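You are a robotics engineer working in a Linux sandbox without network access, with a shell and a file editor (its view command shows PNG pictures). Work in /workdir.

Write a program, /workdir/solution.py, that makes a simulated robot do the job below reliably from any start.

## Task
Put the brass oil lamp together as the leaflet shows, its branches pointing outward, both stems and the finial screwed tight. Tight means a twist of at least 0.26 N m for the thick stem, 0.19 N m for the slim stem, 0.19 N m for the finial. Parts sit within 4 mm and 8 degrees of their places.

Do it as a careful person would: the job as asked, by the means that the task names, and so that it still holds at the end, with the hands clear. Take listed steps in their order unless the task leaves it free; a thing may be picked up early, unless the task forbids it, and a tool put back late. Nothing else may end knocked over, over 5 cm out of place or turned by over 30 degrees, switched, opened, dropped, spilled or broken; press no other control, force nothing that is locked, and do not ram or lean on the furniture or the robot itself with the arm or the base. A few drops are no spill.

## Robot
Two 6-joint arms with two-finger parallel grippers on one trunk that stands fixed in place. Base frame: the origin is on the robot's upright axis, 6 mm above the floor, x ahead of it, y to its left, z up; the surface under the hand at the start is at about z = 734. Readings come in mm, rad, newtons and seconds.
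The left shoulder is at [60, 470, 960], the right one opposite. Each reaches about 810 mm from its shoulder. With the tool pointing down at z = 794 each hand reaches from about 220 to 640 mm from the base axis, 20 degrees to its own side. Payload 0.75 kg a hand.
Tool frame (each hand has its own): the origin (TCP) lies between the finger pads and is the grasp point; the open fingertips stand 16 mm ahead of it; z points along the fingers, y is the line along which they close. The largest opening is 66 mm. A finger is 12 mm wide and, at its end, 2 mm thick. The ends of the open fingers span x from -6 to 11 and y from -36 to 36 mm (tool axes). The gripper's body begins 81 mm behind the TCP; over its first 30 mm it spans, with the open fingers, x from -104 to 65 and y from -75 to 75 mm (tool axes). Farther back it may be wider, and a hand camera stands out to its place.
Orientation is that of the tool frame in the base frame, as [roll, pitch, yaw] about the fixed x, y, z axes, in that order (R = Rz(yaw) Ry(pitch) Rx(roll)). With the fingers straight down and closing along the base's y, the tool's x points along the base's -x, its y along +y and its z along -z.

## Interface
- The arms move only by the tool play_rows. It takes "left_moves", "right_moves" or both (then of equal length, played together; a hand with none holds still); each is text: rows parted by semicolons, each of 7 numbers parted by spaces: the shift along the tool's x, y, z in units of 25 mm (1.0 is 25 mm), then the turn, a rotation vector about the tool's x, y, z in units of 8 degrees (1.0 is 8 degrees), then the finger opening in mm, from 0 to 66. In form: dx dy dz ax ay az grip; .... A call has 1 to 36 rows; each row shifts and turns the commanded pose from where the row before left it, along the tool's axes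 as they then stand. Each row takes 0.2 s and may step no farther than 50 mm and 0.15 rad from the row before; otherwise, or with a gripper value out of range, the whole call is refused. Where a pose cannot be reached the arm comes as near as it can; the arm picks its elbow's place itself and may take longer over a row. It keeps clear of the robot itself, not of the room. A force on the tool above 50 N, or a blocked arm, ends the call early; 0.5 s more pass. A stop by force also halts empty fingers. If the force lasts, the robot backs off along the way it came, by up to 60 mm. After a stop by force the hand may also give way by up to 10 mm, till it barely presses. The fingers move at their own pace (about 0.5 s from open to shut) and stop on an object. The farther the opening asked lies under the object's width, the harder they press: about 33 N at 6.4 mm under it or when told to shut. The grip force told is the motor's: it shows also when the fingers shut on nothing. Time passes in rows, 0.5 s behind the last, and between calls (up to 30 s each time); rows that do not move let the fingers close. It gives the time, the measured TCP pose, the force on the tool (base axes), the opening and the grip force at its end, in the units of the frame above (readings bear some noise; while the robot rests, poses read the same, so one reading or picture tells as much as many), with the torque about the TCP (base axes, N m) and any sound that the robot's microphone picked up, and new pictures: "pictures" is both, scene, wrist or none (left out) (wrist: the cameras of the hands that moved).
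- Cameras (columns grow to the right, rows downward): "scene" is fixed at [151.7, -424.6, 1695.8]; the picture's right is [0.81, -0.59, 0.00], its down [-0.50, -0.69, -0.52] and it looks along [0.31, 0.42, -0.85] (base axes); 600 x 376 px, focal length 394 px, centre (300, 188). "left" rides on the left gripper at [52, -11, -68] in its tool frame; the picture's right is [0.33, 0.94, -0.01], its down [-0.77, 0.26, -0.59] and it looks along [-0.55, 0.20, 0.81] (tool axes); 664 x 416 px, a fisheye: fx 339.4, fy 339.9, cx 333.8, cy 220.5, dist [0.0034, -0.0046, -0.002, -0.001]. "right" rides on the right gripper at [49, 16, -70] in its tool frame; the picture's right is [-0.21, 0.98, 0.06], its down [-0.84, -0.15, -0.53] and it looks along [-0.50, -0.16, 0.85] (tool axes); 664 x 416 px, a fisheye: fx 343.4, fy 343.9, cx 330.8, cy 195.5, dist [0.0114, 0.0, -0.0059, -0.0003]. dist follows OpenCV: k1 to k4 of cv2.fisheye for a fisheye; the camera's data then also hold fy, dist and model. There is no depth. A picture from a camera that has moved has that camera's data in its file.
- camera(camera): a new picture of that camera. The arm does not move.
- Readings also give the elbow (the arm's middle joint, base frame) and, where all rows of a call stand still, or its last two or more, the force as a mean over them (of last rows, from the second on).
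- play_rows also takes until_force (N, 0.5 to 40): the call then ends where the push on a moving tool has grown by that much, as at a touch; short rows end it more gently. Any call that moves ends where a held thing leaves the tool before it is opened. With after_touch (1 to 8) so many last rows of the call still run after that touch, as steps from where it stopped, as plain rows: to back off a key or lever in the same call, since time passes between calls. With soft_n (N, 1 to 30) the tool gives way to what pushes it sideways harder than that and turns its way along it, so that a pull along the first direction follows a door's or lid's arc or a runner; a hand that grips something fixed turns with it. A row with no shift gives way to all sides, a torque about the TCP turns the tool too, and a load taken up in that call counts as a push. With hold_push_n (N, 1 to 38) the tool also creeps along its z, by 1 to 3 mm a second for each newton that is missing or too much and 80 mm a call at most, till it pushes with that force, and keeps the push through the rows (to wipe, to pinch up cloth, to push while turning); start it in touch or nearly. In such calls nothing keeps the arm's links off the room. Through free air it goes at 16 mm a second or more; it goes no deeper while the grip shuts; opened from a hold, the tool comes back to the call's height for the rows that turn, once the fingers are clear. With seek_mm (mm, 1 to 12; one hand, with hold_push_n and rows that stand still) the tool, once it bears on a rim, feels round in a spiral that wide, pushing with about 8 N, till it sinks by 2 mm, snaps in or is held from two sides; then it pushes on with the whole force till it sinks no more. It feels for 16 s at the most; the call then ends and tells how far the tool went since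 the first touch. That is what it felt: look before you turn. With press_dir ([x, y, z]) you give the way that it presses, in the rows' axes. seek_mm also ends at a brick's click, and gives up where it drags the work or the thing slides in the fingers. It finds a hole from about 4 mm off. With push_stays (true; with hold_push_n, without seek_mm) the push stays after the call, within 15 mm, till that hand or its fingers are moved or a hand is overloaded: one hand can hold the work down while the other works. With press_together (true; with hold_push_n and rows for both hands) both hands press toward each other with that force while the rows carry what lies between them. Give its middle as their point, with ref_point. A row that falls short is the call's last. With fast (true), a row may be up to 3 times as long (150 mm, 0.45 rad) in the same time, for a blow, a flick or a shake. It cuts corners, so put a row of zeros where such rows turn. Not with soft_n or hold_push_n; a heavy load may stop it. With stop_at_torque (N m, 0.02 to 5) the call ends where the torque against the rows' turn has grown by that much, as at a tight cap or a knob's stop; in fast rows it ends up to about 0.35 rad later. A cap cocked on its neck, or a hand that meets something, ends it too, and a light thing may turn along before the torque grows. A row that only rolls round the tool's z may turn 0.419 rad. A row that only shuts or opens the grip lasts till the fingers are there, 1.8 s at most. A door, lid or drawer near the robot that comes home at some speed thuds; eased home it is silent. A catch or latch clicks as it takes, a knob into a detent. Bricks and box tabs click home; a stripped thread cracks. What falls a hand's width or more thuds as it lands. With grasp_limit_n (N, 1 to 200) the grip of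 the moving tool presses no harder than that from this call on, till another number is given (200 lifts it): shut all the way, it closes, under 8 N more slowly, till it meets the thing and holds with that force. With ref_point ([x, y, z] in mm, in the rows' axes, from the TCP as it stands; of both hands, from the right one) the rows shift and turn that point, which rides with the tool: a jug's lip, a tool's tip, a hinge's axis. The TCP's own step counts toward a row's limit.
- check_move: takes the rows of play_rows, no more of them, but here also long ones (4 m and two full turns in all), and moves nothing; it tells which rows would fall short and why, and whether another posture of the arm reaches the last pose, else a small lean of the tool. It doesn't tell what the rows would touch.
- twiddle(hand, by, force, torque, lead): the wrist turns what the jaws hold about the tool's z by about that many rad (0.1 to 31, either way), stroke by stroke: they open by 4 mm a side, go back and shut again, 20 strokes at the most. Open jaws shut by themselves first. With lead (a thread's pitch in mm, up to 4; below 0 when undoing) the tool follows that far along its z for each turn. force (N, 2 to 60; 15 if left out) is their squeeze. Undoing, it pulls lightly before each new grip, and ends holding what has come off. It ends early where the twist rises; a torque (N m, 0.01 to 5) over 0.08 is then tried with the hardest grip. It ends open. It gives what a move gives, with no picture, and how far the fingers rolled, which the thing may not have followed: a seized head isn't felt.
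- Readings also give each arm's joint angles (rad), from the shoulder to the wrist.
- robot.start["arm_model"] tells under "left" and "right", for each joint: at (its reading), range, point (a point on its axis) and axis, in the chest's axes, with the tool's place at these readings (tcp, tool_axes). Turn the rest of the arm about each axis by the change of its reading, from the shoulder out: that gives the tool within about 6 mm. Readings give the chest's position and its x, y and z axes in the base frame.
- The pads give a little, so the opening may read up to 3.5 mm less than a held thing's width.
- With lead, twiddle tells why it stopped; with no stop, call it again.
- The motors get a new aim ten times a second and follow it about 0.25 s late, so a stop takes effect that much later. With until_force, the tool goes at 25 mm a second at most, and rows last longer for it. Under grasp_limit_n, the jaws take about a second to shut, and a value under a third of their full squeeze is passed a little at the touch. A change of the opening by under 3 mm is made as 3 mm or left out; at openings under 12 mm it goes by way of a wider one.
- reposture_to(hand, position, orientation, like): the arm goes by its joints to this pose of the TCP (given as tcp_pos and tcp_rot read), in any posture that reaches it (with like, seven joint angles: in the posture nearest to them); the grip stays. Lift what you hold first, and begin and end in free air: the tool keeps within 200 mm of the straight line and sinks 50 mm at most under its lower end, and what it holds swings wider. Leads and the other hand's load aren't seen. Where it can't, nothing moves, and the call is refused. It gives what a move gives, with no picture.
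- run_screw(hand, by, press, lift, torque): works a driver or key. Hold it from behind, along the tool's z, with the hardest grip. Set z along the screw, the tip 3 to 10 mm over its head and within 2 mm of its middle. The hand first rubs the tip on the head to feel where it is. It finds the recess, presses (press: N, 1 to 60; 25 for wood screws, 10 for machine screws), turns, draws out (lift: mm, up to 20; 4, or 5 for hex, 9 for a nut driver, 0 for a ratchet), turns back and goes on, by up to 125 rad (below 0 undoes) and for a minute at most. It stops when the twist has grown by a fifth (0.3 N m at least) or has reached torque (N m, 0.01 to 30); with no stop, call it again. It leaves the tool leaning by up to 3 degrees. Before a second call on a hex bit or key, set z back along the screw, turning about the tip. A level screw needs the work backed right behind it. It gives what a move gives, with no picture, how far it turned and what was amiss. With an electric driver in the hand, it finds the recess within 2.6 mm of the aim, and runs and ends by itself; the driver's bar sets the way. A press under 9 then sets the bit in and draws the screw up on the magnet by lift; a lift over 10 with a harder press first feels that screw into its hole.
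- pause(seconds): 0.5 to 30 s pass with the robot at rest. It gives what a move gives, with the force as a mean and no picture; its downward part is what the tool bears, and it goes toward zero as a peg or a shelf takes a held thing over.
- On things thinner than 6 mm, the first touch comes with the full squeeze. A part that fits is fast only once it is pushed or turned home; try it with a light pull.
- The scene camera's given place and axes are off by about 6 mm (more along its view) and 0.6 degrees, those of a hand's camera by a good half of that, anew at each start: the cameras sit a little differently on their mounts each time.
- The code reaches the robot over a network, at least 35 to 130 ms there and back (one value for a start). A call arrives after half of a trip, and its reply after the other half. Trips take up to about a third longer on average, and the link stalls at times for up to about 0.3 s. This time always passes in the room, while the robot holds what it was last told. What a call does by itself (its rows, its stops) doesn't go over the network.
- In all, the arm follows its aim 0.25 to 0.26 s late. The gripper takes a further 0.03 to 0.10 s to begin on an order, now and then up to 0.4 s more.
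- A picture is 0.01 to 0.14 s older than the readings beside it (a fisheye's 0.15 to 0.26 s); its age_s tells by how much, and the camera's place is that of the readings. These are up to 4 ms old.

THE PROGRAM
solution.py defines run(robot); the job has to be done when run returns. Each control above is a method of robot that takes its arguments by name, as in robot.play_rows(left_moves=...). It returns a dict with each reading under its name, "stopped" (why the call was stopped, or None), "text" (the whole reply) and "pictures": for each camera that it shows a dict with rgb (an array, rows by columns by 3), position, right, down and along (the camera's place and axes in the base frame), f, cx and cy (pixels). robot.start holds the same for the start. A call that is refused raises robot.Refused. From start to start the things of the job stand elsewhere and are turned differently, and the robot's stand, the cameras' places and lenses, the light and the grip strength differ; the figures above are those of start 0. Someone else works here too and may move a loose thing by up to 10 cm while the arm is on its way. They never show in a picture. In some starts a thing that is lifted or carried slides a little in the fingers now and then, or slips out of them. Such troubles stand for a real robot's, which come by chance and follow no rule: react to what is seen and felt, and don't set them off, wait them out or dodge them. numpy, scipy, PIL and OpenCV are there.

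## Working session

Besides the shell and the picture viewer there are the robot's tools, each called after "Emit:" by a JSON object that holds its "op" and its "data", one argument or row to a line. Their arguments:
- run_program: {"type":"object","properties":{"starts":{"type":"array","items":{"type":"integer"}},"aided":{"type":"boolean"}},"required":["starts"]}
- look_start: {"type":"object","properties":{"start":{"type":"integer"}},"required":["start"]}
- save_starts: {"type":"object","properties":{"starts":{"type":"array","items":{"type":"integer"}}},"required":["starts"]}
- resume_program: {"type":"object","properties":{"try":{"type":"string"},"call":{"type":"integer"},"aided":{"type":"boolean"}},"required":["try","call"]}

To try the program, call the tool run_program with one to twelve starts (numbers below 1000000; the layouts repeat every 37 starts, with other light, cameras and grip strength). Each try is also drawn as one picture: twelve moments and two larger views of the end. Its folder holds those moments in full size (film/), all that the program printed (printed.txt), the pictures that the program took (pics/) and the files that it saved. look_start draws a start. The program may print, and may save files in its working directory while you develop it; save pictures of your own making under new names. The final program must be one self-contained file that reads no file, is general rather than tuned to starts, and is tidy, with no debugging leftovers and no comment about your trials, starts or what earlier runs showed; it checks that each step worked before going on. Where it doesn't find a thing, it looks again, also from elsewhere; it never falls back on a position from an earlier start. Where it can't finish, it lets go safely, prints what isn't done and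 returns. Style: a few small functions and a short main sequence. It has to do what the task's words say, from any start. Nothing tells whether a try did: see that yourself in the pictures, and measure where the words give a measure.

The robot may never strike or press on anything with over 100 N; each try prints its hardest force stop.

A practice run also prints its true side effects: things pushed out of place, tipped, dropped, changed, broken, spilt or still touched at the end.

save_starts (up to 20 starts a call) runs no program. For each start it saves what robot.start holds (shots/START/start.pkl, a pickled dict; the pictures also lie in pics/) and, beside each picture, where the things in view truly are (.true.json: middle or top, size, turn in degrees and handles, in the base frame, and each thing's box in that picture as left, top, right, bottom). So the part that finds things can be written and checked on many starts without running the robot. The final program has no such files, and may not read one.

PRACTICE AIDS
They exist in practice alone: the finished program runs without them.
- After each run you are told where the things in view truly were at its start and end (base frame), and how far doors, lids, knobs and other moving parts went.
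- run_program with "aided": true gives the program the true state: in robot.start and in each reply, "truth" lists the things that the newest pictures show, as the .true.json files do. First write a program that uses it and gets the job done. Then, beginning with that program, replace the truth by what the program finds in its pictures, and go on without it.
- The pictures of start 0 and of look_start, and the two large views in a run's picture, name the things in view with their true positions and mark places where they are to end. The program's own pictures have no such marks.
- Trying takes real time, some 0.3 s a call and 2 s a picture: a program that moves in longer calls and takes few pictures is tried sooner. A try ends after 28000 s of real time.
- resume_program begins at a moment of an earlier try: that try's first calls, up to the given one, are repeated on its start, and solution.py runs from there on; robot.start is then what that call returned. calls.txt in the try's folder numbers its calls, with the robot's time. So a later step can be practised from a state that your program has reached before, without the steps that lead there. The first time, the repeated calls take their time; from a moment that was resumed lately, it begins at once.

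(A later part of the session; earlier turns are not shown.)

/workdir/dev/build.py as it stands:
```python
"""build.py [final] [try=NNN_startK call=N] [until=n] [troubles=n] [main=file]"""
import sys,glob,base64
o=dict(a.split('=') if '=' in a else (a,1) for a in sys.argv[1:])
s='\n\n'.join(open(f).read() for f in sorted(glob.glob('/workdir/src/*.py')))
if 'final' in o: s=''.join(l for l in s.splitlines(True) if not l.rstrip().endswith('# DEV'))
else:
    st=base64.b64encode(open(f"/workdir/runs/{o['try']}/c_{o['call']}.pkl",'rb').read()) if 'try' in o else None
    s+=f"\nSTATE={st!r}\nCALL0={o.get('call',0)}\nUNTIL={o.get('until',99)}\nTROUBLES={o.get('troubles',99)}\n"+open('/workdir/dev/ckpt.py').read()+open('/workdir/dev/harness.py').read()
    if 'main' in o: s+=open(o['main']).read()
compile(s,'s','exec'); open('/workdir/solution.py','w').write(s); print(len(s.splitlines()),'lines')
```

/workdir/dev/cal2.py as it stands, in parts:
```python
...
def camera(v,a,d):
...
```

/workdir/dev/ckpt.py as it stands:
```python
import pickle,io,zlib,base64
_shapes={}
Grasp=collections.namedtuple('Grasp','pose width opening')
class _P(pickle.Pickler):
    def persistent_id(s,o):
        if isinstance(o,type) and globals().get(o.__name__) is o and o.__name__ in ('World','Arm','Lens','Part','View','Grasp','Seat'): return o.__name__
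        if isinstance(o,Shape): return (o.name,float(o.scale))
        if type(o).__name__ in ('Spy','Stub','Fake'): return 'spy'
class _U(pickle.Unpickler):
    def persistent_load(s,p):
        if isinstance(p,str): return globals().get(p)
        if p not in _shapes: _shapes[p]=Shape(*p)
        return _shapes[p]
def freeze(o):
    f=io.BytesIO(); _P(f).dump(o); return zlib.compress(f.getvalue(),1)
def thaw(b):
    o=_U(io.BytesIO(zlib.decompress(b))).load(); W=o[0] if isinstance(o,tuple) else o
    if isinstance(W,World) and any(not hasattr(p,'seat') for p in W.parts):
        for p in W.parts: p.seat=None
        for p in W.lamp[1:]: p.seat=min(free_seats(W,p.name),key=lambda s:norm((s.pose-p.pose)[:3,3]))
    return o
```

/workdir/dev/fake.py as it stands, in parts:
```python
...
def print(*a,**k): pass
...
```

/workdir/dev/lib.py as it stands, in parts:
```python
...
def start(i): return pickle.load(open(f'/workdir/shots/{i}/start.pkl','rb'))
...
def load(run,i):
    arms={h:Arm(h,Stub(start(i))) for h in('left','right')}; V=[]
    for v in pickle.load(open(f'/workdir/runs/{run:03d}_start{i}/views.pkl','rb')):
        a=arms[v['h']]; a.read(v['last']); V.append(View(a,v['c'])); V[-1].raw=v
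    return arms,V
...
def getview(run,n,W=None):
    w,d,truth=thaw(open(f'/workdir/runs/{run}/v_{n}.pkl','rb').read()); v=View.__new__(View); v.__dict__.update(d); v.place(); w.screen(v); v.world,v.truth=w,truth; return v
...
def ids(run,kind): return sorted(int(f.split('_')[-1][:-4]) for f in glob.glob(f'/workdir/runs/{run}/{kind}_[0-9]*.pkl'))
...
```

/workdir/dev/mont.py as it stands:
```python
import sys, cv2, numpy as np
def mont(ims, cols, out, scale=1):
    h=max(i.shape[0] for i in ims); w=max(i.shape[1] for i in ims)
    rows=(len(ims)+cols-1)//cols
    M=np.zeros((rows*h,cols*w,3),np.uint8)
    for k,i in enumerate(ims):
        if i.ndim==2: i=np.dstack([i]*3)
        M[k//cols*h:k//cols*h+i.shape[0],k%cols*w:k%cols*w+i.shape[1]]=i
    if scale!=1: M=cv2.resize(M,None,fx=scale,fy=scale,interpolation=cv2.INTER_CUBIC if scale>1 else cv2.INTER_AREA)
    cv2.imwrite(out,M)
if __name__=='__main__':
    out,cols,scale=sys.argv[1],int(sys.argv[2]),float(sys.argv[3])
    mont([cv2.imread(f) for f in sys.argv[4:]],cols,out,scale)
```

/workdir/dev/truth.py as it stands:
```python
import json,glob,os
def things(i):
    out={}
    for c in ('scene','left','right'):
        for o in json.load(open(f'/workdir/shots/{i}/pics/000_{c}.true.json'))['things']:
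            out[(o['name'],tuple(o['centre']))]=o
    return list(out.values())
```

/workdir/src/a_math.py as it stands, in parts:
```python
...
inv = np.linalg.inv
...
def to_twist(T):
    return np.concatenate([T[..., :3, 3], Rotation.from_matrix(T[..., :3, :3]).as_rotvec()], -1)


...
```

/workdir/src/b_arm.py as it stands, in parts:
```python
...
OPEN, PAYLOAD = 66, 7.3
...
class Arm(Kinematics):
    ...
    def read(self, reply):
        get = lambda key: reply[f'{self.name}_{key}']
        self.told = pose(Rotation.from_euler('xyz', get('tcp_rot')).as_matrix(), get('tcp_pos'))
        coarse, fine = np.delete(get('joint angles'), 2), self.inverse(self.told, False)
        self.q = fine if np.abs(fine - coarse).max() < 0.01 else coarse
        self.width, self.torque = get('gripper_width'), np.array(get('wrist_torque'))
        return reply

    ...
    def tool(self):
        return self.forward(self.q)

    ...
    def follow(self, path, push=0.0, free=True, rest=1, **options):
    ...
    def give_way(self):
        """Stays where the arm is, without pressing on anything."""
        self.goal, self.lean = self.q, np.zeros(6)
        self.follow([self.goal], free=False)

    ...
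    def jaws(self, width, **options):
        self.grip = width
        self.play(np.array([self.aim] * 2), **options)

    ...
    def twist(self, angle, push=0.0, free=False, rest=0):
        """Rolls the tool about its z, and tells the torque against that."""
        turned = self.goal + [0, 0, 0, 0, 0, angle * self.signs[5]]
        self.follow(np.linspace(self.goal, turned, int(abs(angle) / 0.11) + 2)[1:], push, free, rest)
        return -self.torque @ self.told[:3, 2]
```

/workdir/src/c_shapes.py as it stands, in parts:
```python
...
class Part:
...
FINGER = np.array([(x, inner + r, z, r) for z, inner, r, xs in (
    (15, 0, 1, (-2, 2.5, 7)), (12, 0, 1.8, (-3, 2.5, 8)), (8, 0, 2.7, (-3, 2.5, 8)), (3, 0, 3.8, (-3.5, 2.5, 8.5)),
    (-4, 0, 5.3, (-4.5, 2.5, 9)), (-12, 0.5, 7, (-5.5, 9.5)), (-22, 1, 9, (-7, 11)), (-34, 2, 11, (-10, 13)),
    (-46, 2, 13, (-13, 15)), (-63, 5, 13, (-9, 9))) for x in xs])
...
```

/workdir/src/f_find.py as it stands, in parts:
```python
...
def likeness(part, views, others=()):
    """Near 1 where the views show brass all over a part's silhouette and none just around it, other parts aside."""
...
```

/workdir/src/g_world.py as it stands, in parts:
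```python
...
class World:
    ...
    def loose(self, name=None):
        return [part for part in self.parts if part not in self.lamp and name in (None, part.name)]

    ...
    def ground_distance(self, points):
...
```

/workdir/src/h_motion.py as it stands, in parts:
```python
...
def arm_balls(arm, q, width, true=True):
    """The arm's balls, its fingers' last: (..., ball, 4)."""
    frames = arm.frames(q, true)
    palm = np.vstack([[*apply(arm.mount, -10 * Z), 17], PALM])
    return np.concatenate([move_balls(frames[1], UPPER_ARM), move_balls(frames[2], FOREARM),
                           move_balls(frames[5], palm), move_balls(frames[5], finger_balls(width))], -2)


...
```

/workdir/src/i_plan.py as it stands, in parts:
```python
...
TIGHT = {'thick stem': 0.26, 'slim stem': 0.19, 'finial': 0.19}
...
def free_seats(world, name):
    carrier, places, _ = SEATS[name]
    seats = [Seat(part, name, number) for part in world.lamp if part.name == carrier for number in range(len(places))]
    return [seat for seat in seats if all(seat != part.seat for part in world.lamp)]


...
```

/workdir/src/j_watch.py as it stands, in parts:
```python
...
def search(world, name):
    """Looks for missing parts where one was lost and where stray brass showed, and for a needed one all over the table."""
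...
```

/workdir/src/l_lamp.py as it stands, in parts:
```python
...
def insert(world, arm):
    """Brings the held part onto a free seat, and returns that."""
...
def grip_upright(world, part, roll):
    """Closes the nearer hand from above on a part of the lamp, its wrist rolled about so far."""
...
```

```bash
cd /workdir/dev; cat > ../tmp/a.py <<'E'
import sys; sys.path.insert(0,'/workdir/dev')
from lib import *
W=thaw(open('/workdir/runs/042_start50/t_880.pkl','rb').read())
a=W.arms[1]; print(a.tool, a.width, a.grip, a.q, W.height, W.scale)
for p in W.loose('branch'): print(p, to_twist(inv(p.pose)@a.tool)[:3])
b=arm_balls(a,a.q,a.width)[-2*len(FINGER):]
print((W.ground_distance(b[:,:3])-b[:,3]).round(1))
W=thaw(open('/workdir/runs/042_start50/t_761.pkl','rb').read())
for a in W.arms: print(a.q,a.goal,a.aim, a.errors[:6])
print(start(0)['arm_model']['left'])
E
python3 ../tmp/a.py
```

```text
[[  -0.82    0.57   -0.04  425.01]
 [   0.57    0.82    0.03 -346.37]
 [   0.05    0.     -1.    761.65]
 [   0.      0.      0.      1.  ]] 11.7 0 [ 0.33  0.51  1.95 -0.02  0.77  0.85] 731.3331872693951 0.9904671665689376
<branch [ 397.2 -347.3  750.6] tilt 90.0> [15.07 11.99 16.57]
<branch [ 446.2 -418.1  760.3] tilt 8.1> [101.39  35.21  10.19]
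[ 2.4  2.6  2.9  4.5  4.8  5.1  7.6  7.9  8.2 11.5 11.8 12.1 16.9 17.3 17.7 23.2 24.  31.1 32.1 40.9 42.2 50.8 52.3 68.  68.9  2.3  2.5  2.8  4.5  4.7  5.   7.5  7.8
  8.1 11.4 11.7 12.  16.8 17.1 17.5 18.5 19.9 23.1 24.5 31.4 32.2 40.9 41.3 56.3 56.4]
[ 0.82  1.04  1.04 -3.06  0.36  0.53] [ 0.82  1.04  1.04 -3.06  0.36  0.53] [ 0.82  1.04  1.04 -3.06  0.36  0.53] [-0.01  0.    0.    0.02 -0.07 -0.04]
[ 0.56  0.74  1.55  1.75  0.49 -0.06] [ 0.56  0.74  1.55  1.75  0.49 -0.06] [ 0.56  0.73  1.55  1.76  0.49 -0.07] [-0.03  0.01 -0.02  0.08 -0.04  0.01]
{'at': [0.64874, 0.27279, 0.0, 1.40621, 0.00052, 1.48458, 0.64333], 'range': [[-3.05433, 3.05433], [-1.81514, 1.22173], [0.0, 0.0], [0.03491, 3.10669], [-3.05433, 3.05433], [-1.8326, 2.19911], [-3.05433, 3.05433]], 'point': [[60.0, 470.0, -48.0], [60.0, 470.0, 0.0], [60.0, 470.0, 0.0], [170.1, 386.5, 272.9], [328.6, 266.4, 251.3], [407.8, 206.3, 240.4], [405.9, 207.7, 135.7]], 'axis': [[0.0, 0.0, -1.0], [0.6041, 0.7969, 0.0], [0.0, 0.0, 0.0], [0.6041, 0.7969, 0.0], [-0.7922, 0.6006, 0.108], [0.6041, 0.7969, -0.0005], [0.0178, -0.0129, 0.9998]], 'slides': [False, False, False, False, False, False, False], 'tcp': [404.3, 208.9, 40.8], 'tool_axes': [[-0.9998, 0.0043, 0.0171], [0.0046, 0.9999, 0.0128], [-0.017, 0.0129, -0.9998]]}
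```

```bash
cd /workdir; ls runs/042_start44/pics | head -30; ls runs/042_start44/pics | wc -l; python3 -c "
import json;d=json.load(open('shots/0/pics/000_scene.true.json'));print([ (o['name']) for o in (d if isinstance(d,list) else d['things'])])" ; python3 - <<'E'
import glob,re,numpy as np
L=[]
for f in glob.glob('/workdir/runs/03[3-7]_*/log.txt')+glob.glob('/workdir/runs/042_*/log.txt'):
    name=None
    for l in open(f):
        if l.startswith('=='): name=' '.join(l.split()[2:-2])
        m=re.search(r'like (\S+) (\S+) lamp',l)
        if m and name=='cup':
            z=float(re.search(r'off \[(.*?)\]',l).group(1).split()[2])
            if z>15: L.append((float(m.group(2)),f.split('/')[-2],l.split()[0]))
L.sort(); print(len(L),L[:10])
E
```

```text
000_left.json
000_left.png
000_right.json
000_right.png
000_scene.json
000_scene.png
006_left.json
006_left.png
010_left.json
010_left.png
014_left.json
014_left.png
018_left.json
018_left.png
022_left.json
022_left.png
025_left.json
025_left.png
029_left.json
029_left.png
032_left.json
032_left.png
036_left.json
036_left.png
040_left.json
040_left.png
043_left.json
043_left.png
047_left.json
047_left.png
448
['lamp foot', 'drip dish', 'lamp hub', 'spouted oil dish', 'lamp branch', 'oil cup', 'lamp branch', 'oil cup', 'lamp branch', 'oil cup', 'lamp branch', 'oil cup', 'thick stem', 'slim stem', 'finial', 'stem board']
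164 [(0.48, '034_start40', '972'), (0.56, '034_start43', '1240'), (0.68, '037_start29', '2202'), (0.69, '042_start53', '972'), (0.72, '034_start42', '942'), (0.75, '034_start39', '1168'), (0.76, '037_start36', '1118'), (0.77, '042_start49', '1061'), (0.78, '033_start12', '907'), (0.78, '037_start32', '1105')]
```

```bash
cd /workdir; cat > tmp/leaf.py <<'E'
import glob,cv2,numpy as np,re
files={}
for f in sorted(glob.glob('runs/*_start*/pics/000_scene.png')+glob.glob('shots/*/pics/000_scene.png')):
    files[int(re.search(r'(\d+)/pics',f).group(1))]=f
out=[]
for k,f in sorted(files.items()):
    im=cv2.imread(f); big=cv2.resize(im,None,fx=2,fy=2,interpolation=cv2.INTER_CUBIC); out.append((k,big))
sift=cv2.SIFT_create(contrastThreshold=0.02)
ref=dict(out)[50]
# leaflet corners in start 50 (film coords scaled)
C=np.float32([(494,661),(602,735),(523,845),(416,752)]); C=(C-[0,600])*1200/640
S=200; H=cv2.getPerspectiveTransform(np.float32(C),np.float32([(0,0),(S,0),(S,S),(0,S)]))
m=np.zeros(ref.shape[:2],np.uint8); cv2.fillConvexPoly(m,C.astype(int),255)
k0,d0=sift.detectAndCompute(ref,m); ims=[]
for k,big in out:
    k1,d1=sift.detectAndCompute(big,None)
    M=[a for a,b in cv2.BFMatcher().knnMatch(d0,d1,k=2) if a.distance<.85*b.distance]
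    G,inl=cv2.findHomography(np.float32([k1[a.trainIdx].pt for a in M]),np.float32([k0[a.queryIdx].pt for a in M]),cv2.RANSAC,3) if len(M)>5 else (None,None)
    if G is None or inl.sum()<12: print('no',k); continue
    w=cv2.warpPerspective(big,H@G,(S,S)); cv2.putText(w,str(k),(165,14),0,.5,(0,0,255)); ims.append(w)
while len(ims)%8: ims.append(ims[0]*0)
cv2.imwrite('tmp/leaf.png',np.vstack([np.hstack(ims[i:i+8]) for i in range(0,len(ims),8)]))
E
python3 tmp/leaf.py
```

```text
(no output)
```

View /workdir/tmp/leaf.png

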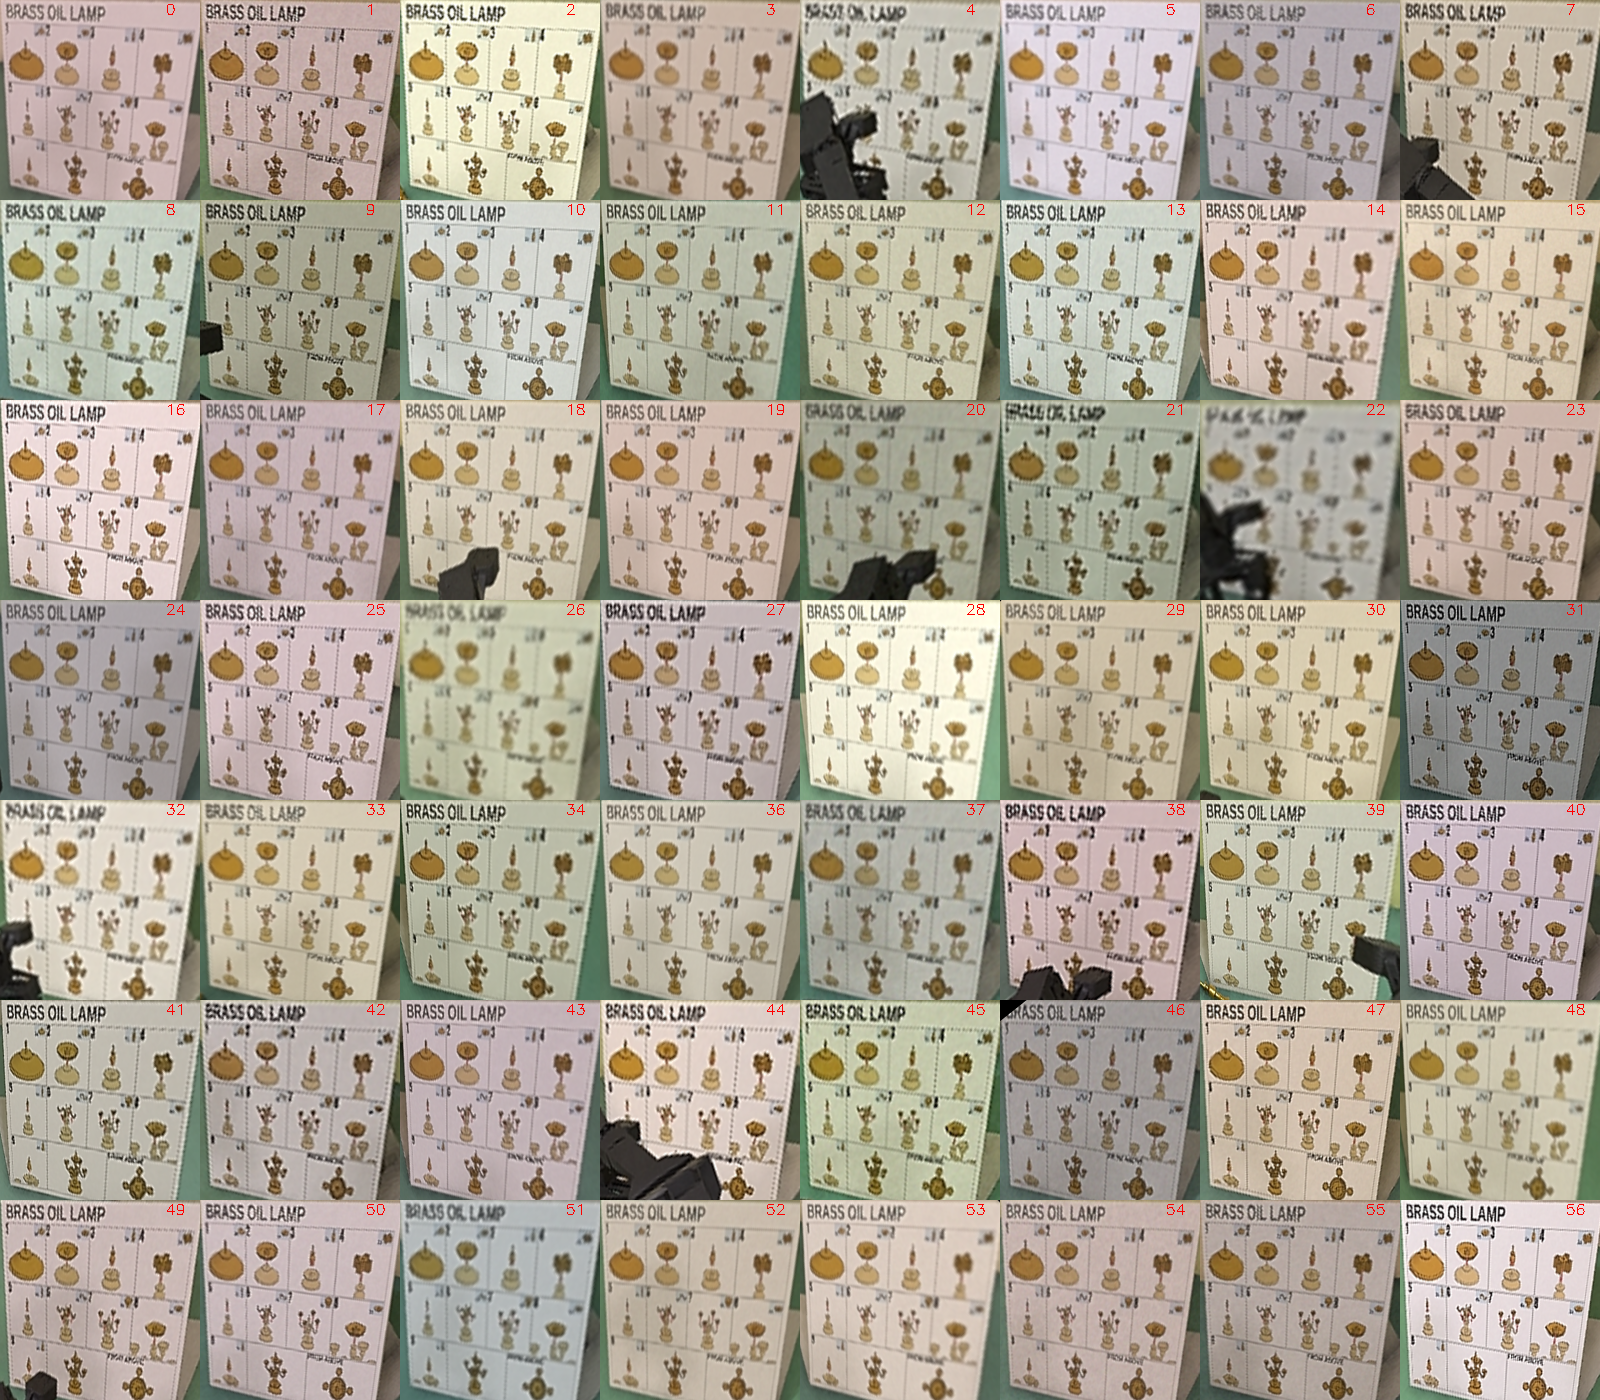

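```bash
cd /workdir; cat > tmp/m_tq.py <<'E'
def main(world):
    stem=world.lamp[-1]
    arm,h=grip_upright(world,stem,-1.5)
    for push,thr in (0,.19),(0,.23),(0,.27),(0,.31),(0,.36),(3,.27),(3,.31):
        arm.give_way(); arm.follow([arm.goal],push,free=False)
        r0=arm.q[5]
        turned=arm.goal+[0,0,0,0,0,0.4*arm.signs[5]]
        try:
            arm.follow(np.linspace(arm.goal,turned,6)[1:],push,False,0,stop_at_torque=thr); s='no stop'
        except Trouble as t: s=str(t)[:110]
        builtins.print(push,thr,s,'rolled %.2f'%abs(arm.q[5]-r0),'reading %.2f'%(-arm.torque@arm.told[:3,2]),arm.width)
        arm.give_way(); arm.jaws(OPEN); arm.twist(-1.5-arm.roll,free=True); arm.jaws(0)
    arm.give_way()
    for speed in 0.02,0.05,0.11,0.33:
        builtins.print('step',speed,np.array([arm.twist(speed,0) for _ in range(5)]))
    arm.give_way(); arm.jaws(OPEN); arm.twist(-0.3,free=True); arm.jaws(0)
    builtins.print('undo',np.array([arm.twist(-0.01,0) for _ in range(16)]))
E
python3 dev/build.py try=042_start49 call=671 main=tmp/m_tq.py
```

```text
2203 lines
```

Emit:
{"op": "resume_program", "data": {
  "try": "042_start49",
  "call": 671,
  "aided": true
}}

```text
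start 49: the program ran to its end; ended at 1176 s after 100 calls; force stops 0; side effects: lamp high is still touched; picture: runs/043_start49/film.png
truly, at the start (base frame, mm): lamp foot middle [375.0, 68.0, 762.0], turned 180.0 degrees; drip dish middle [632.0, 377.0, 750.0], turned 180.0 degrees; spouted oil dish middle [565.0, 251.0, 753.0], turned 96.0 degrees; lamp branch middle [314.0, -306.0, 750.0], turned -168.0 degrees; oil cup middle [285.0, -435.0, 747.0], turned 96.0 degrees; lamp branch middle [286.0, -232.0, 747.0], turned -39.0 degrees; oil cup middle [475.0, -310.0, 758.0], turned 85.0 degrees; lamp branch middle [437.0, -452.0, 739.0], turned 146.0 degrees; oil cup middle [558.0, -453.0, 747.0], turned 78.0 degrees; lamp branch middle [412.0, -310.0, 750.0], turned 80.0 degrees; oil cup middle [556.0, -208.0, 758.0], turned -1.0 degrees; thick stem middle [533.0, 367.0, 761.0], turned 110.0 degrees; slim stem middle [532.0, 443.0, 756.0], turned -110.0 degrees; finial middle [311.0, 259.0, 743.0], turned -148.0 degrees; branch board middle [427.0, -286.0, 752.0], turned -96.0 degrees; stem board middle [475.0, 342.0, 743.0], turned -92.0 degrees
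truly, at the end (base frame, mm): lamp foot middle [300.0, 47.0, 762.0], turned 172.0 degrees; drip dish middle [301.0, 47.0, 773.0], turned 72.0 degrees; lamp hub middle [300.0, 47.0, 845.0], turned -114.0 degrees; spouted oil dish middle [565.0, 251.0, 753.0], turned 96.0 degrees; lamp branch middle [314.0, -306.0, 750.0], turned -168.0 degrees; oil cup middle [285.0, -435.0, 747.0], turned 96.0 degrees; lamp branch middle [286.0, -232.0, 747.0], turned -39.0 degrees; oil cup middle [475.0, -310.0, 758.0], turned 85.0 degrees; lamp branch middle [437.0, -452.0, 739.0], turned 146.0 degrees; oil cup middle [558.0, -453.0, 747.0], turned 78.0 degrees; lamp branch middle [412.0, -310.0, 750.0], turned 80.0 degrees; oil cup middle [556.0, -208.0, 758.0], turned -1.0 degrees; thick stem middle [300.0, 47.0, 823.0], turned 98.0 degrees; slim stem middle [300.0, 47.0, 901.0], turned 67.0 degrees; finial middle [311.0, 259.0, 743.0], turned -148.0 degrees; branch board middle [427.0, -286.0, 752.0], turned -96.0 degrees
0 0.19 stopped in row 4 (left hand): the torque grew by the amount asked; the commanded pose is now the measured one rolled 0.20 reading -0.22 23.2
0 0.23 stopped in row 3 (left hand): the torque grew by the amount asked; the commanded pose is now the measured one rolled 0.18 reading -0.20 23.5
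0 0.27 stopped in row 4 (left hand): the torque grew by the amount asked; the commanded pose is now the measured one rolled 0.22 reading -0.12 23.5
0 0.31 stopped in row 3 (left hand): the torque grew by the amount asked; the commanded pose is now the measured one rolled 0.18 reading -0.32 23.5
0 0.36 stopped in row 5 (left hand): the torque grew by the amount asked; the commanded pose is now the measured one rolled 0.27 reading -0.20 23.5
3 0.27 stopped in row 5 (left hand): the torque grew by the amount asked; the commanded pose is now the measured one rolled 0.27 reading -0.14 23.5
3 0.31 no stop rolled 0.39 reading 0.09 23.5
step 0.02 [0.13 0.09 0.1  0.08 0.09]
step 0.05 [0.12 0.17 0.12 0.17 0.21]
step 0.11 [0.13 0.09 0.11 0.13 0.1 ]
step 0.33 [0.18 0.09 0.12 0.15 0.13]
undo [-0.15 -0.16 -0.1  -0.12 -0.12 -0.14 -0.16 -0.15 -0.18 -0.07 -0.13 -0.13 -0.15 -0.07 -0.12 -0.06]
END 771 1176.2 170
```

```bash
cd /workdir; cat runs/043_start49/log.txt | cut -c1-220; tail -75 runs/043_start49/calls.txt | head -45 | cut -c1-150 | tr '\n' ';'; cat dev/ckpt.py
```

```text
680    creep 0.3,0.3,3.7 -0.1,0.2,0.7
681   seize left <slim stem [301.9  42.5 898.8] tilt 0.2> width 23.5 23.4 tool z [ 0.  0. -1.] at [ 0. -0. 56.]
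  >> 684 play_rows stopped in row 4 (left hand): the torque grew by the amount asked; the commanded pose is now the measured one
  >> 691 play_rows stopped in row 3 (left hand): the torque grew by the amount asked; the commanded pose is now the measured one
  >> 698 play_rows stopped in row 4 (left hand): the torque grew by the amount asked; the commanded pose is now the measured one
  >> 705 play_rows stopped in row 3 (left hand): the torque grew by the amount asked; the commanded pose is now the measured one
  >> 712 play_rows stopped in row 5 (left hand): the torque grew by the amount asked; the commanded pose is now the measured one
  >> 719 play_rows stopped in row 5 (left hand): the torque grew by the amount asked; the commanded pose is now the measured one
END 771 1176.2 170
697 1096.4 s play_rows;698 1098.3 s play_rows;699 1099.2 s play_rows;700 1100.4 s play_rows;701 1101.5 s play_rows;702 1102.8 s play_rows;703 1103.8 s play_rows;704 1104.8 s play_rows;705 1106.3 s play_rows;706 1107.3 s play_rows;707 1108.5 s play_rows;708 1109.6 s play_rows;709 1111.0 s play_rows;710 1112.0 s play_rows;711 1112.9 s play_rows;712 1115.1 s play_rows;713 1116.1 s play_rows;714 1117.5 s play_rows;715 1118.7 s play_rows;716 1119.9 s play_rows;717 1120.9 s play_rows;718 1121.8 s play_rows;719 1124.0 s play_rows;720 1125.0 s play_rows;721 1126.2 s play_rows;722 1127.4 s play_rows;723 1128.8 s play_rows;724 1129.7 s play_rows;725 1130.7 s play_rows;726 1132.3 s play_rows;727 1133.3 s play_rows;728 1134.5 s play_rows;729 1135.9 s play_rows;730 1137.2 s play_rows;731 1138.2 s play_rows;732 1139.0 s play_rows;733 1139.8 s play_rows;734 1140.6 s play_rows;735 1141.4 s play_rows;736 1142.2 s play_rows;737 1143.0 s play_rows;738 1143.9 s play_rows;739 1144.8 s play_rows;740 1145.5 s play_rows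;741 1146.3 s play_rows;import pickle,io,zlib,base64
_shapes={}
Grasp=collections.namedtuple('Grasp','pose width opening')
class _P(pickle.Pickler):
    def persistent_id(s,o):
        if isinstance(o,type) and globals().get(o.__name__) is o and o.__name__ in ('World','Arm','Lens','Part','View','Grasp','Seat'): return o.__name__
        if isinstance(o,Shape): return (o.name,float(o.scale))
        if type(o).__name__ in ('Spy','Stub','Fake'): return 'spy'
class _U(pickle.Unpickler):
    def persistent_load(s,p):
        if isinstance(p,str): return globals().get(p)
        if p not in _shapes: _shapes[p]=Shape(*p)
        return _shapes[p]
def freeze(o):
    f=io.BytesIO(); _P(f).dump(o); return zlib.compress(f.getvalue(),1)
def thaw(b):
    o=_U(io.BytesIO(zlib.decompress(b))).load(); W=o[0] if isinstance(o,tuple) else o
    if isinstance(W,World) and any(not hasattr(p,'seat') for p in W.parts):
        for p in W.parts: p.seat=None
        for p in W.lamp[1:]: p.seat=min(free_seats(W,p.name),key=lambda s:norm((s.pose-p.pose)[:3,3]))
    return o
```

View /workdir/runs/043_start49/film.png

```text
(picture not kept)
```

```bash
cd /workdir; cat > tmp/m_tq.py <<'E'
def yaws(arm):
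    spy.camera(camera='scene')
    return ' '.join('%s %.1f z%.2f'%(o['name'][:5],o['yaw'],o['centre'][2]) for o in spy.truth if o['name'] in ('slim stem','lamp foot'))
def main(world):
    stem=world.lamp[-1]
    builtins.print(yaws(None))
    arm,h=grip_upright(world,stem,-1.5)
    for k in range(9):
        t=np.array([arm.twist(0.1,3 if k%2 else 0) for _ in range(5)])
        builtins.print(k,t,arm.width,arm.tool[:3,3],yaws(arm))
        arm.give_way(); arm.jaws(OPEN); s=yaws(arm); arm.twist(-1.5-arm.roll,free=True); arm.jaws(0); builtins.print('    open',s,' shut',yaws(arm))
    for k in range(4): builtins.print('undo',np.array([arm.twist(-0.01,0) for _ in range(4)]),yaws(arm))
E
python3 dev/build.py try=042_start49 call=671 main=tmp/m_tq.py
```

```text
2198 lines
```

Emit:
{"op": "resume_program", "data": {
  "try": "042_start49",
  "call": 671,
  "aided": true
}}

```text
start 49: the program ran to its end; ended at 1176 s after 139 calls; force stops 0; side effects: lamp high is still touched; picture: runs/044_start49/film.png
truly, at the start (base frame, mm): lamp foot middle [375.0, 68.0, 762.0], turned 180.0 degrees; drip dish middle [632.0, 377.0, 750.0], turned 180.0 degrees; spouted oil dish middle [565.0, 251.0, 753.0], turned 96.0 degrees; lamp branch middle [314.0, -306.0, 750.0], turned -168.0 degrees; oil cup middle [285.0, -435.0, 747.0], turned 96.0 degrees; lamp branch middle [286.0, -232.0, 747.0], turned -39.0 degrees; oil cup middle [475.0, -310.0, 758.0], turned 85.0 degrees; lamp branch middle [437.0, -452.0, 739.0], turned 146.0 degrees; oil cup middle [558.0, -453.0, 747.0], turned 78.0 degrees; lamp branch middle [412.0, -310.0, 750.0], turned 80.0 degrees; oil cup middle [556.0, -208.0, 758.0], turned -1.0 degrees; thick stem middle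 [533.0, 367.0, 761.0], turned 110.0 degrees; slim stem middle [532.0, 443.0, 756.0], turned -110.0 degrees; finial middle [311.0, 259.0, 743.0], turned -148.0 degrees; branch board middle [427.0, -286.0, 752.0], turned -96.0 degrees; stem board middle [475.0, 342.0, 743.0], turned -92.0 degrees
truly, at the end (base frame, mm): lamp foot middle [301.0, 48.0, 762.0], turned 172.0 degrees; drip dish middle [301.0, 47.0, 773.0], turned 72.0 degrees; lamp hub middle [301.0, 47.0, 845.0], turned -117.0 degrees; spouted oil dish middle [565.0, 251.0, 753.0], turned 96.0 degrees; lamp branch middle [314.0, -306.0, 750.0], turned -168.0 degrees; oil cup middle [285.0, -435.0, 747.0], turned 96.0 degrees; lamp branch middle [286.0, -232.0, 747.0], turned -39.0 degrees; oil cup middle [475.0, -310.0, 758.0], turned 85.0 degrees; lamp branch middle [437.0, -452.0, 739.0], turned 146.0 degrees; oil cup middle [558.0, -453.0, 747.0], turned 78.0 degrees; lamp branch middle [412.0, -310.0, 750.0], turned 80.0 degrees; oil cup middle [556.0, -208.0, 758.0], turned -1.0 degrees; thick stem middle [301.0, 48.0, 823.0], turned 97.0 degrees; slim stem middle [301.0, 48.0, 901.0], turned 66.0 degrees; finial middle [311.0, 259.0, 743.0], turned -148.0 degrees; branch board middle [427.0, -286.0, 752.0], turned -96.0 degrees
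lamp  172.0 z762.00 slim  71.0 z901.00
0 [0.22 0.31 0.47 0.3  0.24] 23.5 [301.28  43.55 908.18] lamp  172.0 z762.00 slim  70.0 z901.00
    open lamp  172.0 z762.00 slim  70.0 z901.00  shut lamp  172.0 z762.00 slim  70.0 z901.00
1 [0.24 0.39 0.38 0.33 0.2 ] 23.5 [301.4   43.73 907.4 ] lamp  172.0 z762.00 slim  69.0 z901.00
    open lamp  172.0 z762.00 slim  69.0 z901.00  shut lamp  172.0 z762.00 slim  69.0 z901.00
2 [0.14 0.36 0.44 0.31 0.21] 23.5 [301.62  43.6  907.16] lamp  172.0 z762.00 slim  68.0 z901.00
    open lamp  172.0 z762.00 slim  68.0 z901.00  shut lamp  172.0 z762.00 slim  68.0 z901.00
3 [0.18 0.33 0.43 0.35 0.25] 23.5 [302.44  43.71 907.14] lamp  172.0 z762.00 slim  68.0 z901.00
    open lamp  172.0 z762.00 slim  68.0 z901.00  shut lamp  172.0 z762.00 slim  68.0 z901.00
4 [0.23 0.32 0.48 0.33 0.28] 23.5 [302.46  43.49 906.88] lamp  172.0 z762.00 slim  67.0 z901.00
    open lamp  172.0 z762.00 slim  67.0 z901.00  shut lamp  172.0 z762.00 slim  67.0 z901.00
5 [0.27 0.28 0.51 0.34 0.29] 23.5 [302.69  43.65 906.83] lamp  172.0 z762.00 slim  66.0 z901.00
    open lamp  172.0 z762.00 slim  66.0 z901.00  shut lamp  172.0 z762.00 slim  66.0 z901.00
6 [0.22 0.26 0.48 0.42 0.3 ] 23.5 [303.02  43.75 906.13] lamp  172.0 z762.00 slim  66.0 z901.00
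    open lamp  172.0 z762.00 slim  66.0 z901.00  shut lamp  172.0 z762.00 slim  66.0 z901.00
7 [0.29 0.28 0.47 0.46 0.31] 23.5 [303.65  44.19 905.8 ] lamp  172.0 z762.00 slim  65.0 z901.00
    open lamp  171.0 z762.00 slim  65.0 z901.00  shut lamp  171.0 z762.00 slim  65.0 z901.00
8 [0.3  0.29 0.45 0.42 0.38] 23.5 [303.59  43.97 904.84] lamp  171.0 z762.00 slim  64.0 z901.00
    open lamp  171.0 z762.00 slim  64.0 z901.00  shut lamp  171.0 z762.00 slim  64.0 z901.00
undo [-0.17 -0.32 -0.33 -0.31] lamp  171.0 z762.00 slim  65.0 z901.00
undo [-0.3  -0.29 -0.32 -0.28] lamp  171.0 z762.00 slim  65.0 z901.00
undo [-0.32 -0.28 -0.24 -0.17] lamp  172.0 z762.00 slim  66.0 z901.00
undo [-0.2  -0.2  -0.2  -0.18] lamp  172.0 z762.00 slim  66.0 z901.00
END 810 1176.2 186
```

```bash
cd /workdir; sed -n '/^def likeness/,/^def refit/p' src/f_find.py; cat dev/fake.py | head -80; cat > tmp/a.py <<'E'
import sys; sys.path.insert(0,'/workdir/dev')
from lib import *
print('text' in start(0))
R=collections.defaultdict(list)
for s in (27,29,44,45,48,49,50,51):
    run=f'042_start{s}'
    for n in ids(run,'f'):
        W,I=thaw(open(f'/workdir/runs/{run}/f_{n}.pkl','rb').read())
        if not W.fitted or len(I)<3 or W.fitted.name=='cup': continue
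        V=[getview(run,i) for i in I]; p=W.fitted
        if p.name in TIGHT: R['there '+W.lamp[-1].name].append(likeness(W.lamp[-1],V,[p,*W.parts]))
        else:
            seat=free_seats(W,p.name)[-1]; ph=Part(p.shape,seat.pose,seat)
            R['gone '+p.name].append(likeness(ph,V,[p,*W.parts]))
for k,v in sorted(R.items()): print(k,np.sort(v))
E
python3 tmp/a.py
```

```text
def likeness(part, views, others=()):
    """Near 1 where the views show brass all over a part's silhouette and none just around it, other parts aside."""
    shape, counts = part.shape, []
    points = apply(part.pose, shape.skin[:240] + shape.normals[:240] * np.resize([-1, 3.5], (240, 1)))
    for view in views:
        rays, marks = unit(points - view.eye), at(view.marks, view.project(points))
        for other in set(others) - {part}:
            marks[other.passing(view.eye, rays) < 1.5] = 0
        gaps, nearness = part.passing(view.eye, rays), min(1, 200 / norm(view.eye - part.middle)) ** 2
        counts.append([nearness * np.sum(zone & mark) for zone in (gaps < -0.7, gaps > 1.5) for mark in (marks < -0.5, marks > 0.5)])
    spilt, covered, clear, crowded = np.transpose(counts)
    share = np.average(np.minimum(spilt / (spilt + covered + 1), 0.3), weights=spilt + covered + 1e-6)
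    return clear.sum() / (clear.sum() + crowded.sum() + 1) * covered.sum() / (covered.sum() + 2) - 4 * share


def showing(part, views, most=8):
    """The views that show the most of a part."""
    worth = [view.share(part) ** 2 / norm(view.eye - part.middle) for view in views]
    return [views[k] for k in np.argsort(worth)[::-1][:most]]


def refit(part, views, others=(), **options):
"""Offline run of the whole plan with ideal execution: fake.py i j k"""
import sys; sys.path.insert(0,'/workdir/dev')
exec(open('/workdir/dev/lib.py').read())
import traceback
cv2.setNumThreads(1)
LOG=[]; N=[0,0]
def debug(*a): pass
def checkpoint(world,name): LOG.append('| '+name[:2]+':'); open(f'/workdir/tmp/fake_{I}_{len(world.lamp)}.pkl','wb').write(freeze(world))
def keep_view(*a): pass
keep_fit=keep_view
def on_trouble(world):
    if sum('TROUBLE' in l for l in LOG)>3: raise Trouble()
    LOG.append('TROUBLE<%s %s>'%(sys.exc_info()[1],[f.name for f in traceback.extract_tb(sys.exc_info()[2])][2:]))
def play(s,aims,**k): s.q=s.goal; s.aim=aims[-1]; s.width=max(s.grip,getattr(s,'w',0)); N[0]+=1; N[1]+=len(aims)*.2+.5
Arm.play=play
def sink(s,depth,push): s.slide(shift(-(depth-1)*Z)@s.tool)
Arm.sink=sink
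class V:
    def __init__(s,arm): s.arm=arm; s.eye=(arm.tool@arm.mount)[:3,3]; N[0]+=2; N[1]+=1.2
def snap(world,arm): return V(arm)
def confirm(world,part,views):
    if part.name!='branch' and part.pose[2,2]>.997: part.pose=frame(part.middle,Z,part.pose[:3,1])@shift(-part.shape.middle)
def measure(*a): pass
def settle(*a,**k): pass
def spot_lamp(*a): pass
def likeness(*a): return 1
def refit(*a): return 1
Arm.is_fast=lambda s:True
def search(world,name):
    if not world.loose(name): raise Skip
class Skip(Exception): pass
def screw(world,part):
    arm,_=grip_upright(world,part,-ROLL_RANGE); arm.twist(4.7); arm.twist(-3); let_go(world,arm,OPEN)
_close=close_on
def close_on(world,arm,part,grasp):
    arm.w=grasp.width; _close(world,arm,part,grasp)
    b=arm_balls(arm,arm.q,grasp.opening); g=(world.distance(b[:,:3],[part])-b[:,3]).min()
    LOG.append(arm.name[0]+'%.0f'%np.degrees(np.arccos(-arm.tool[2,2]*.99999))+('@%.0f'%apply(grasp.pose,9*Z)[0] if part.name=='branch' else '@%.0f'%apply(grasp.pose,9*Z)[2] if part.name in TIGHT else '')+('!%.0f'%g if g<1 else ''))
_sd=set_down
def set_down(world,arm):
    _sd(world,arm); p=world.parts[-1]; LOG.append('S%.0f(%d,%d)'%(np.degrees(np.arccos(p.pose[2,2].clip(-1,1))),*p.middle[:2]))
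    if p.pose[2,2]>.97 and p.name!='branch': p.pose=shift(p.pose[:3,3]-Z*world.ground_distance(p.pose[None,:3,3]))
_ho=hand_over
def hand_over(world,g,m,t):
    LOG.append('H%.0f/%.0f'%(hand_gaps(g,hold(g)[0],world.other(g),t),m[2,3]-world.height)); return _ho(world,g,m,t)
_ins=insert
def insert(world,arm):
    s=_ins(world,arm); LOG.append('I%.0f'%np.degrees(np.arccos(-arm.tool[2,2]*.99999))); return s
_route=route; RS=[]
def old_route(world, arm, goal):
    ends, chance = np.array([arm.goal, goal]), np.random.default_rng(0)
    for k in range(300):
        detour = ends - [0, min(0.07 * k, 0.45), 0, 0, 0, 0]
        if k > 6: detour = detour + chance.random((2, 6)) * (detour[::-1] - detour) + chance.normal(0, 0.15 + k % 100 / 300, (2, 6))
        corners = [*np.clip(detour, JOINT_LOW, JOINT_HIGH)[:2 * k], goal]
        if way_is_free(world, arm, [arm.goal, *corners], 25 - k / 20): return corners,k
    return None,300
def route(world,arm,goal):
    t=time.time(); c=_route(world,arm,goal); t=time.time()-t
    if not c: LOG.append('noroute')
    if 'RS' in os.environ:
        o,k=old_route(world,arm,goal)
        if k>6: RS.append((k,int(length(arm.goal,*o)) if o else 0,int(length(arm.goal,*c)) if c else 0,round(t,1)))
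    return c
import os,atexit; atexit.register(lambda:RS and sys.stdout.write(f'{len(RS)} {np.mean(RS,0)} {[r for r in RS if r[0]>100 or not r[2]]}\n'))
def print(*a,**k): pass
for I in map(int,sys.argv[1:]):
    W=thaw(open(f'/workdir/tmp/world_{I}.pkl','rb').read()); W.site=W.site if W.lamp else None; W.doubt=0; t=time.time(); LOG.clear(); N[:]=0,0
    try:
        for name in LEAFLET[len(W.lamp):]:
            try:
                if not put_in_place(W,name): raise Trouble()
            except Skip: p=Part(W.shapes[name],free_seats(W,name)[0].pose); W.parts.append(p); W.lamp.append(p); LOG.append('-')
        for a in W.arms: park(W,a)
    except Trouble: LOG.append('FAILED')
    except Exception: LOG.append(traceback.format_exc()[-700:])
    sys.stdout.write(f'{I} d={[int(norm((W.lamp[0].middle-a.shoulder)[:2])) for a in W.arms] if W.lamp else 0} '+' '.join(LOG)+' n=%d sim=%.0f cpu=%.0fs\n'%(*N,time.time()-t)); sys.stdout.flush()
True
gone branch [-1.2  -1.2  -1.2  -1.2  -1.2  -1.2  -1.2  -1.2  -1.2  -1.2  -1.2  -1.2  -1.2  -1.2  -1.2  -1.2  -1.2  -1.2  -1.2  -1.2  -1.2  -1.2  -1.2  -1.2  -0.95 -0.95 -0.94 -0.92
 -0.89 -0.7  -0.63 -0.61 -0.6  -0.54  0.  ]
gone drip dish [-1.2 -1.2 -1.2 -1.2 -1.2 -1.2 -1.2 -1.2]
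gone hub [-1.2  -1.2  -1.2  -1.2  -0.95 -0.94 -0.94 -0.81]
gone spouted dish [-1.2  -1.2  -1.2  -1.2  -0.99 -0.96 -0.89 -0.79]
there drip dish [0.45 0.49 0.62 0.69 0.7  0.8  0.81 0.83 0.86 0.87]
there hub [0.76 0.87 0.89 0.9  0.91 0.93 0.94 0.95 0.96]
there spouted dish [0.72 0.75 0.87 0.88 0.89 0.92 0.93 0.93 0.94 0.94]
```

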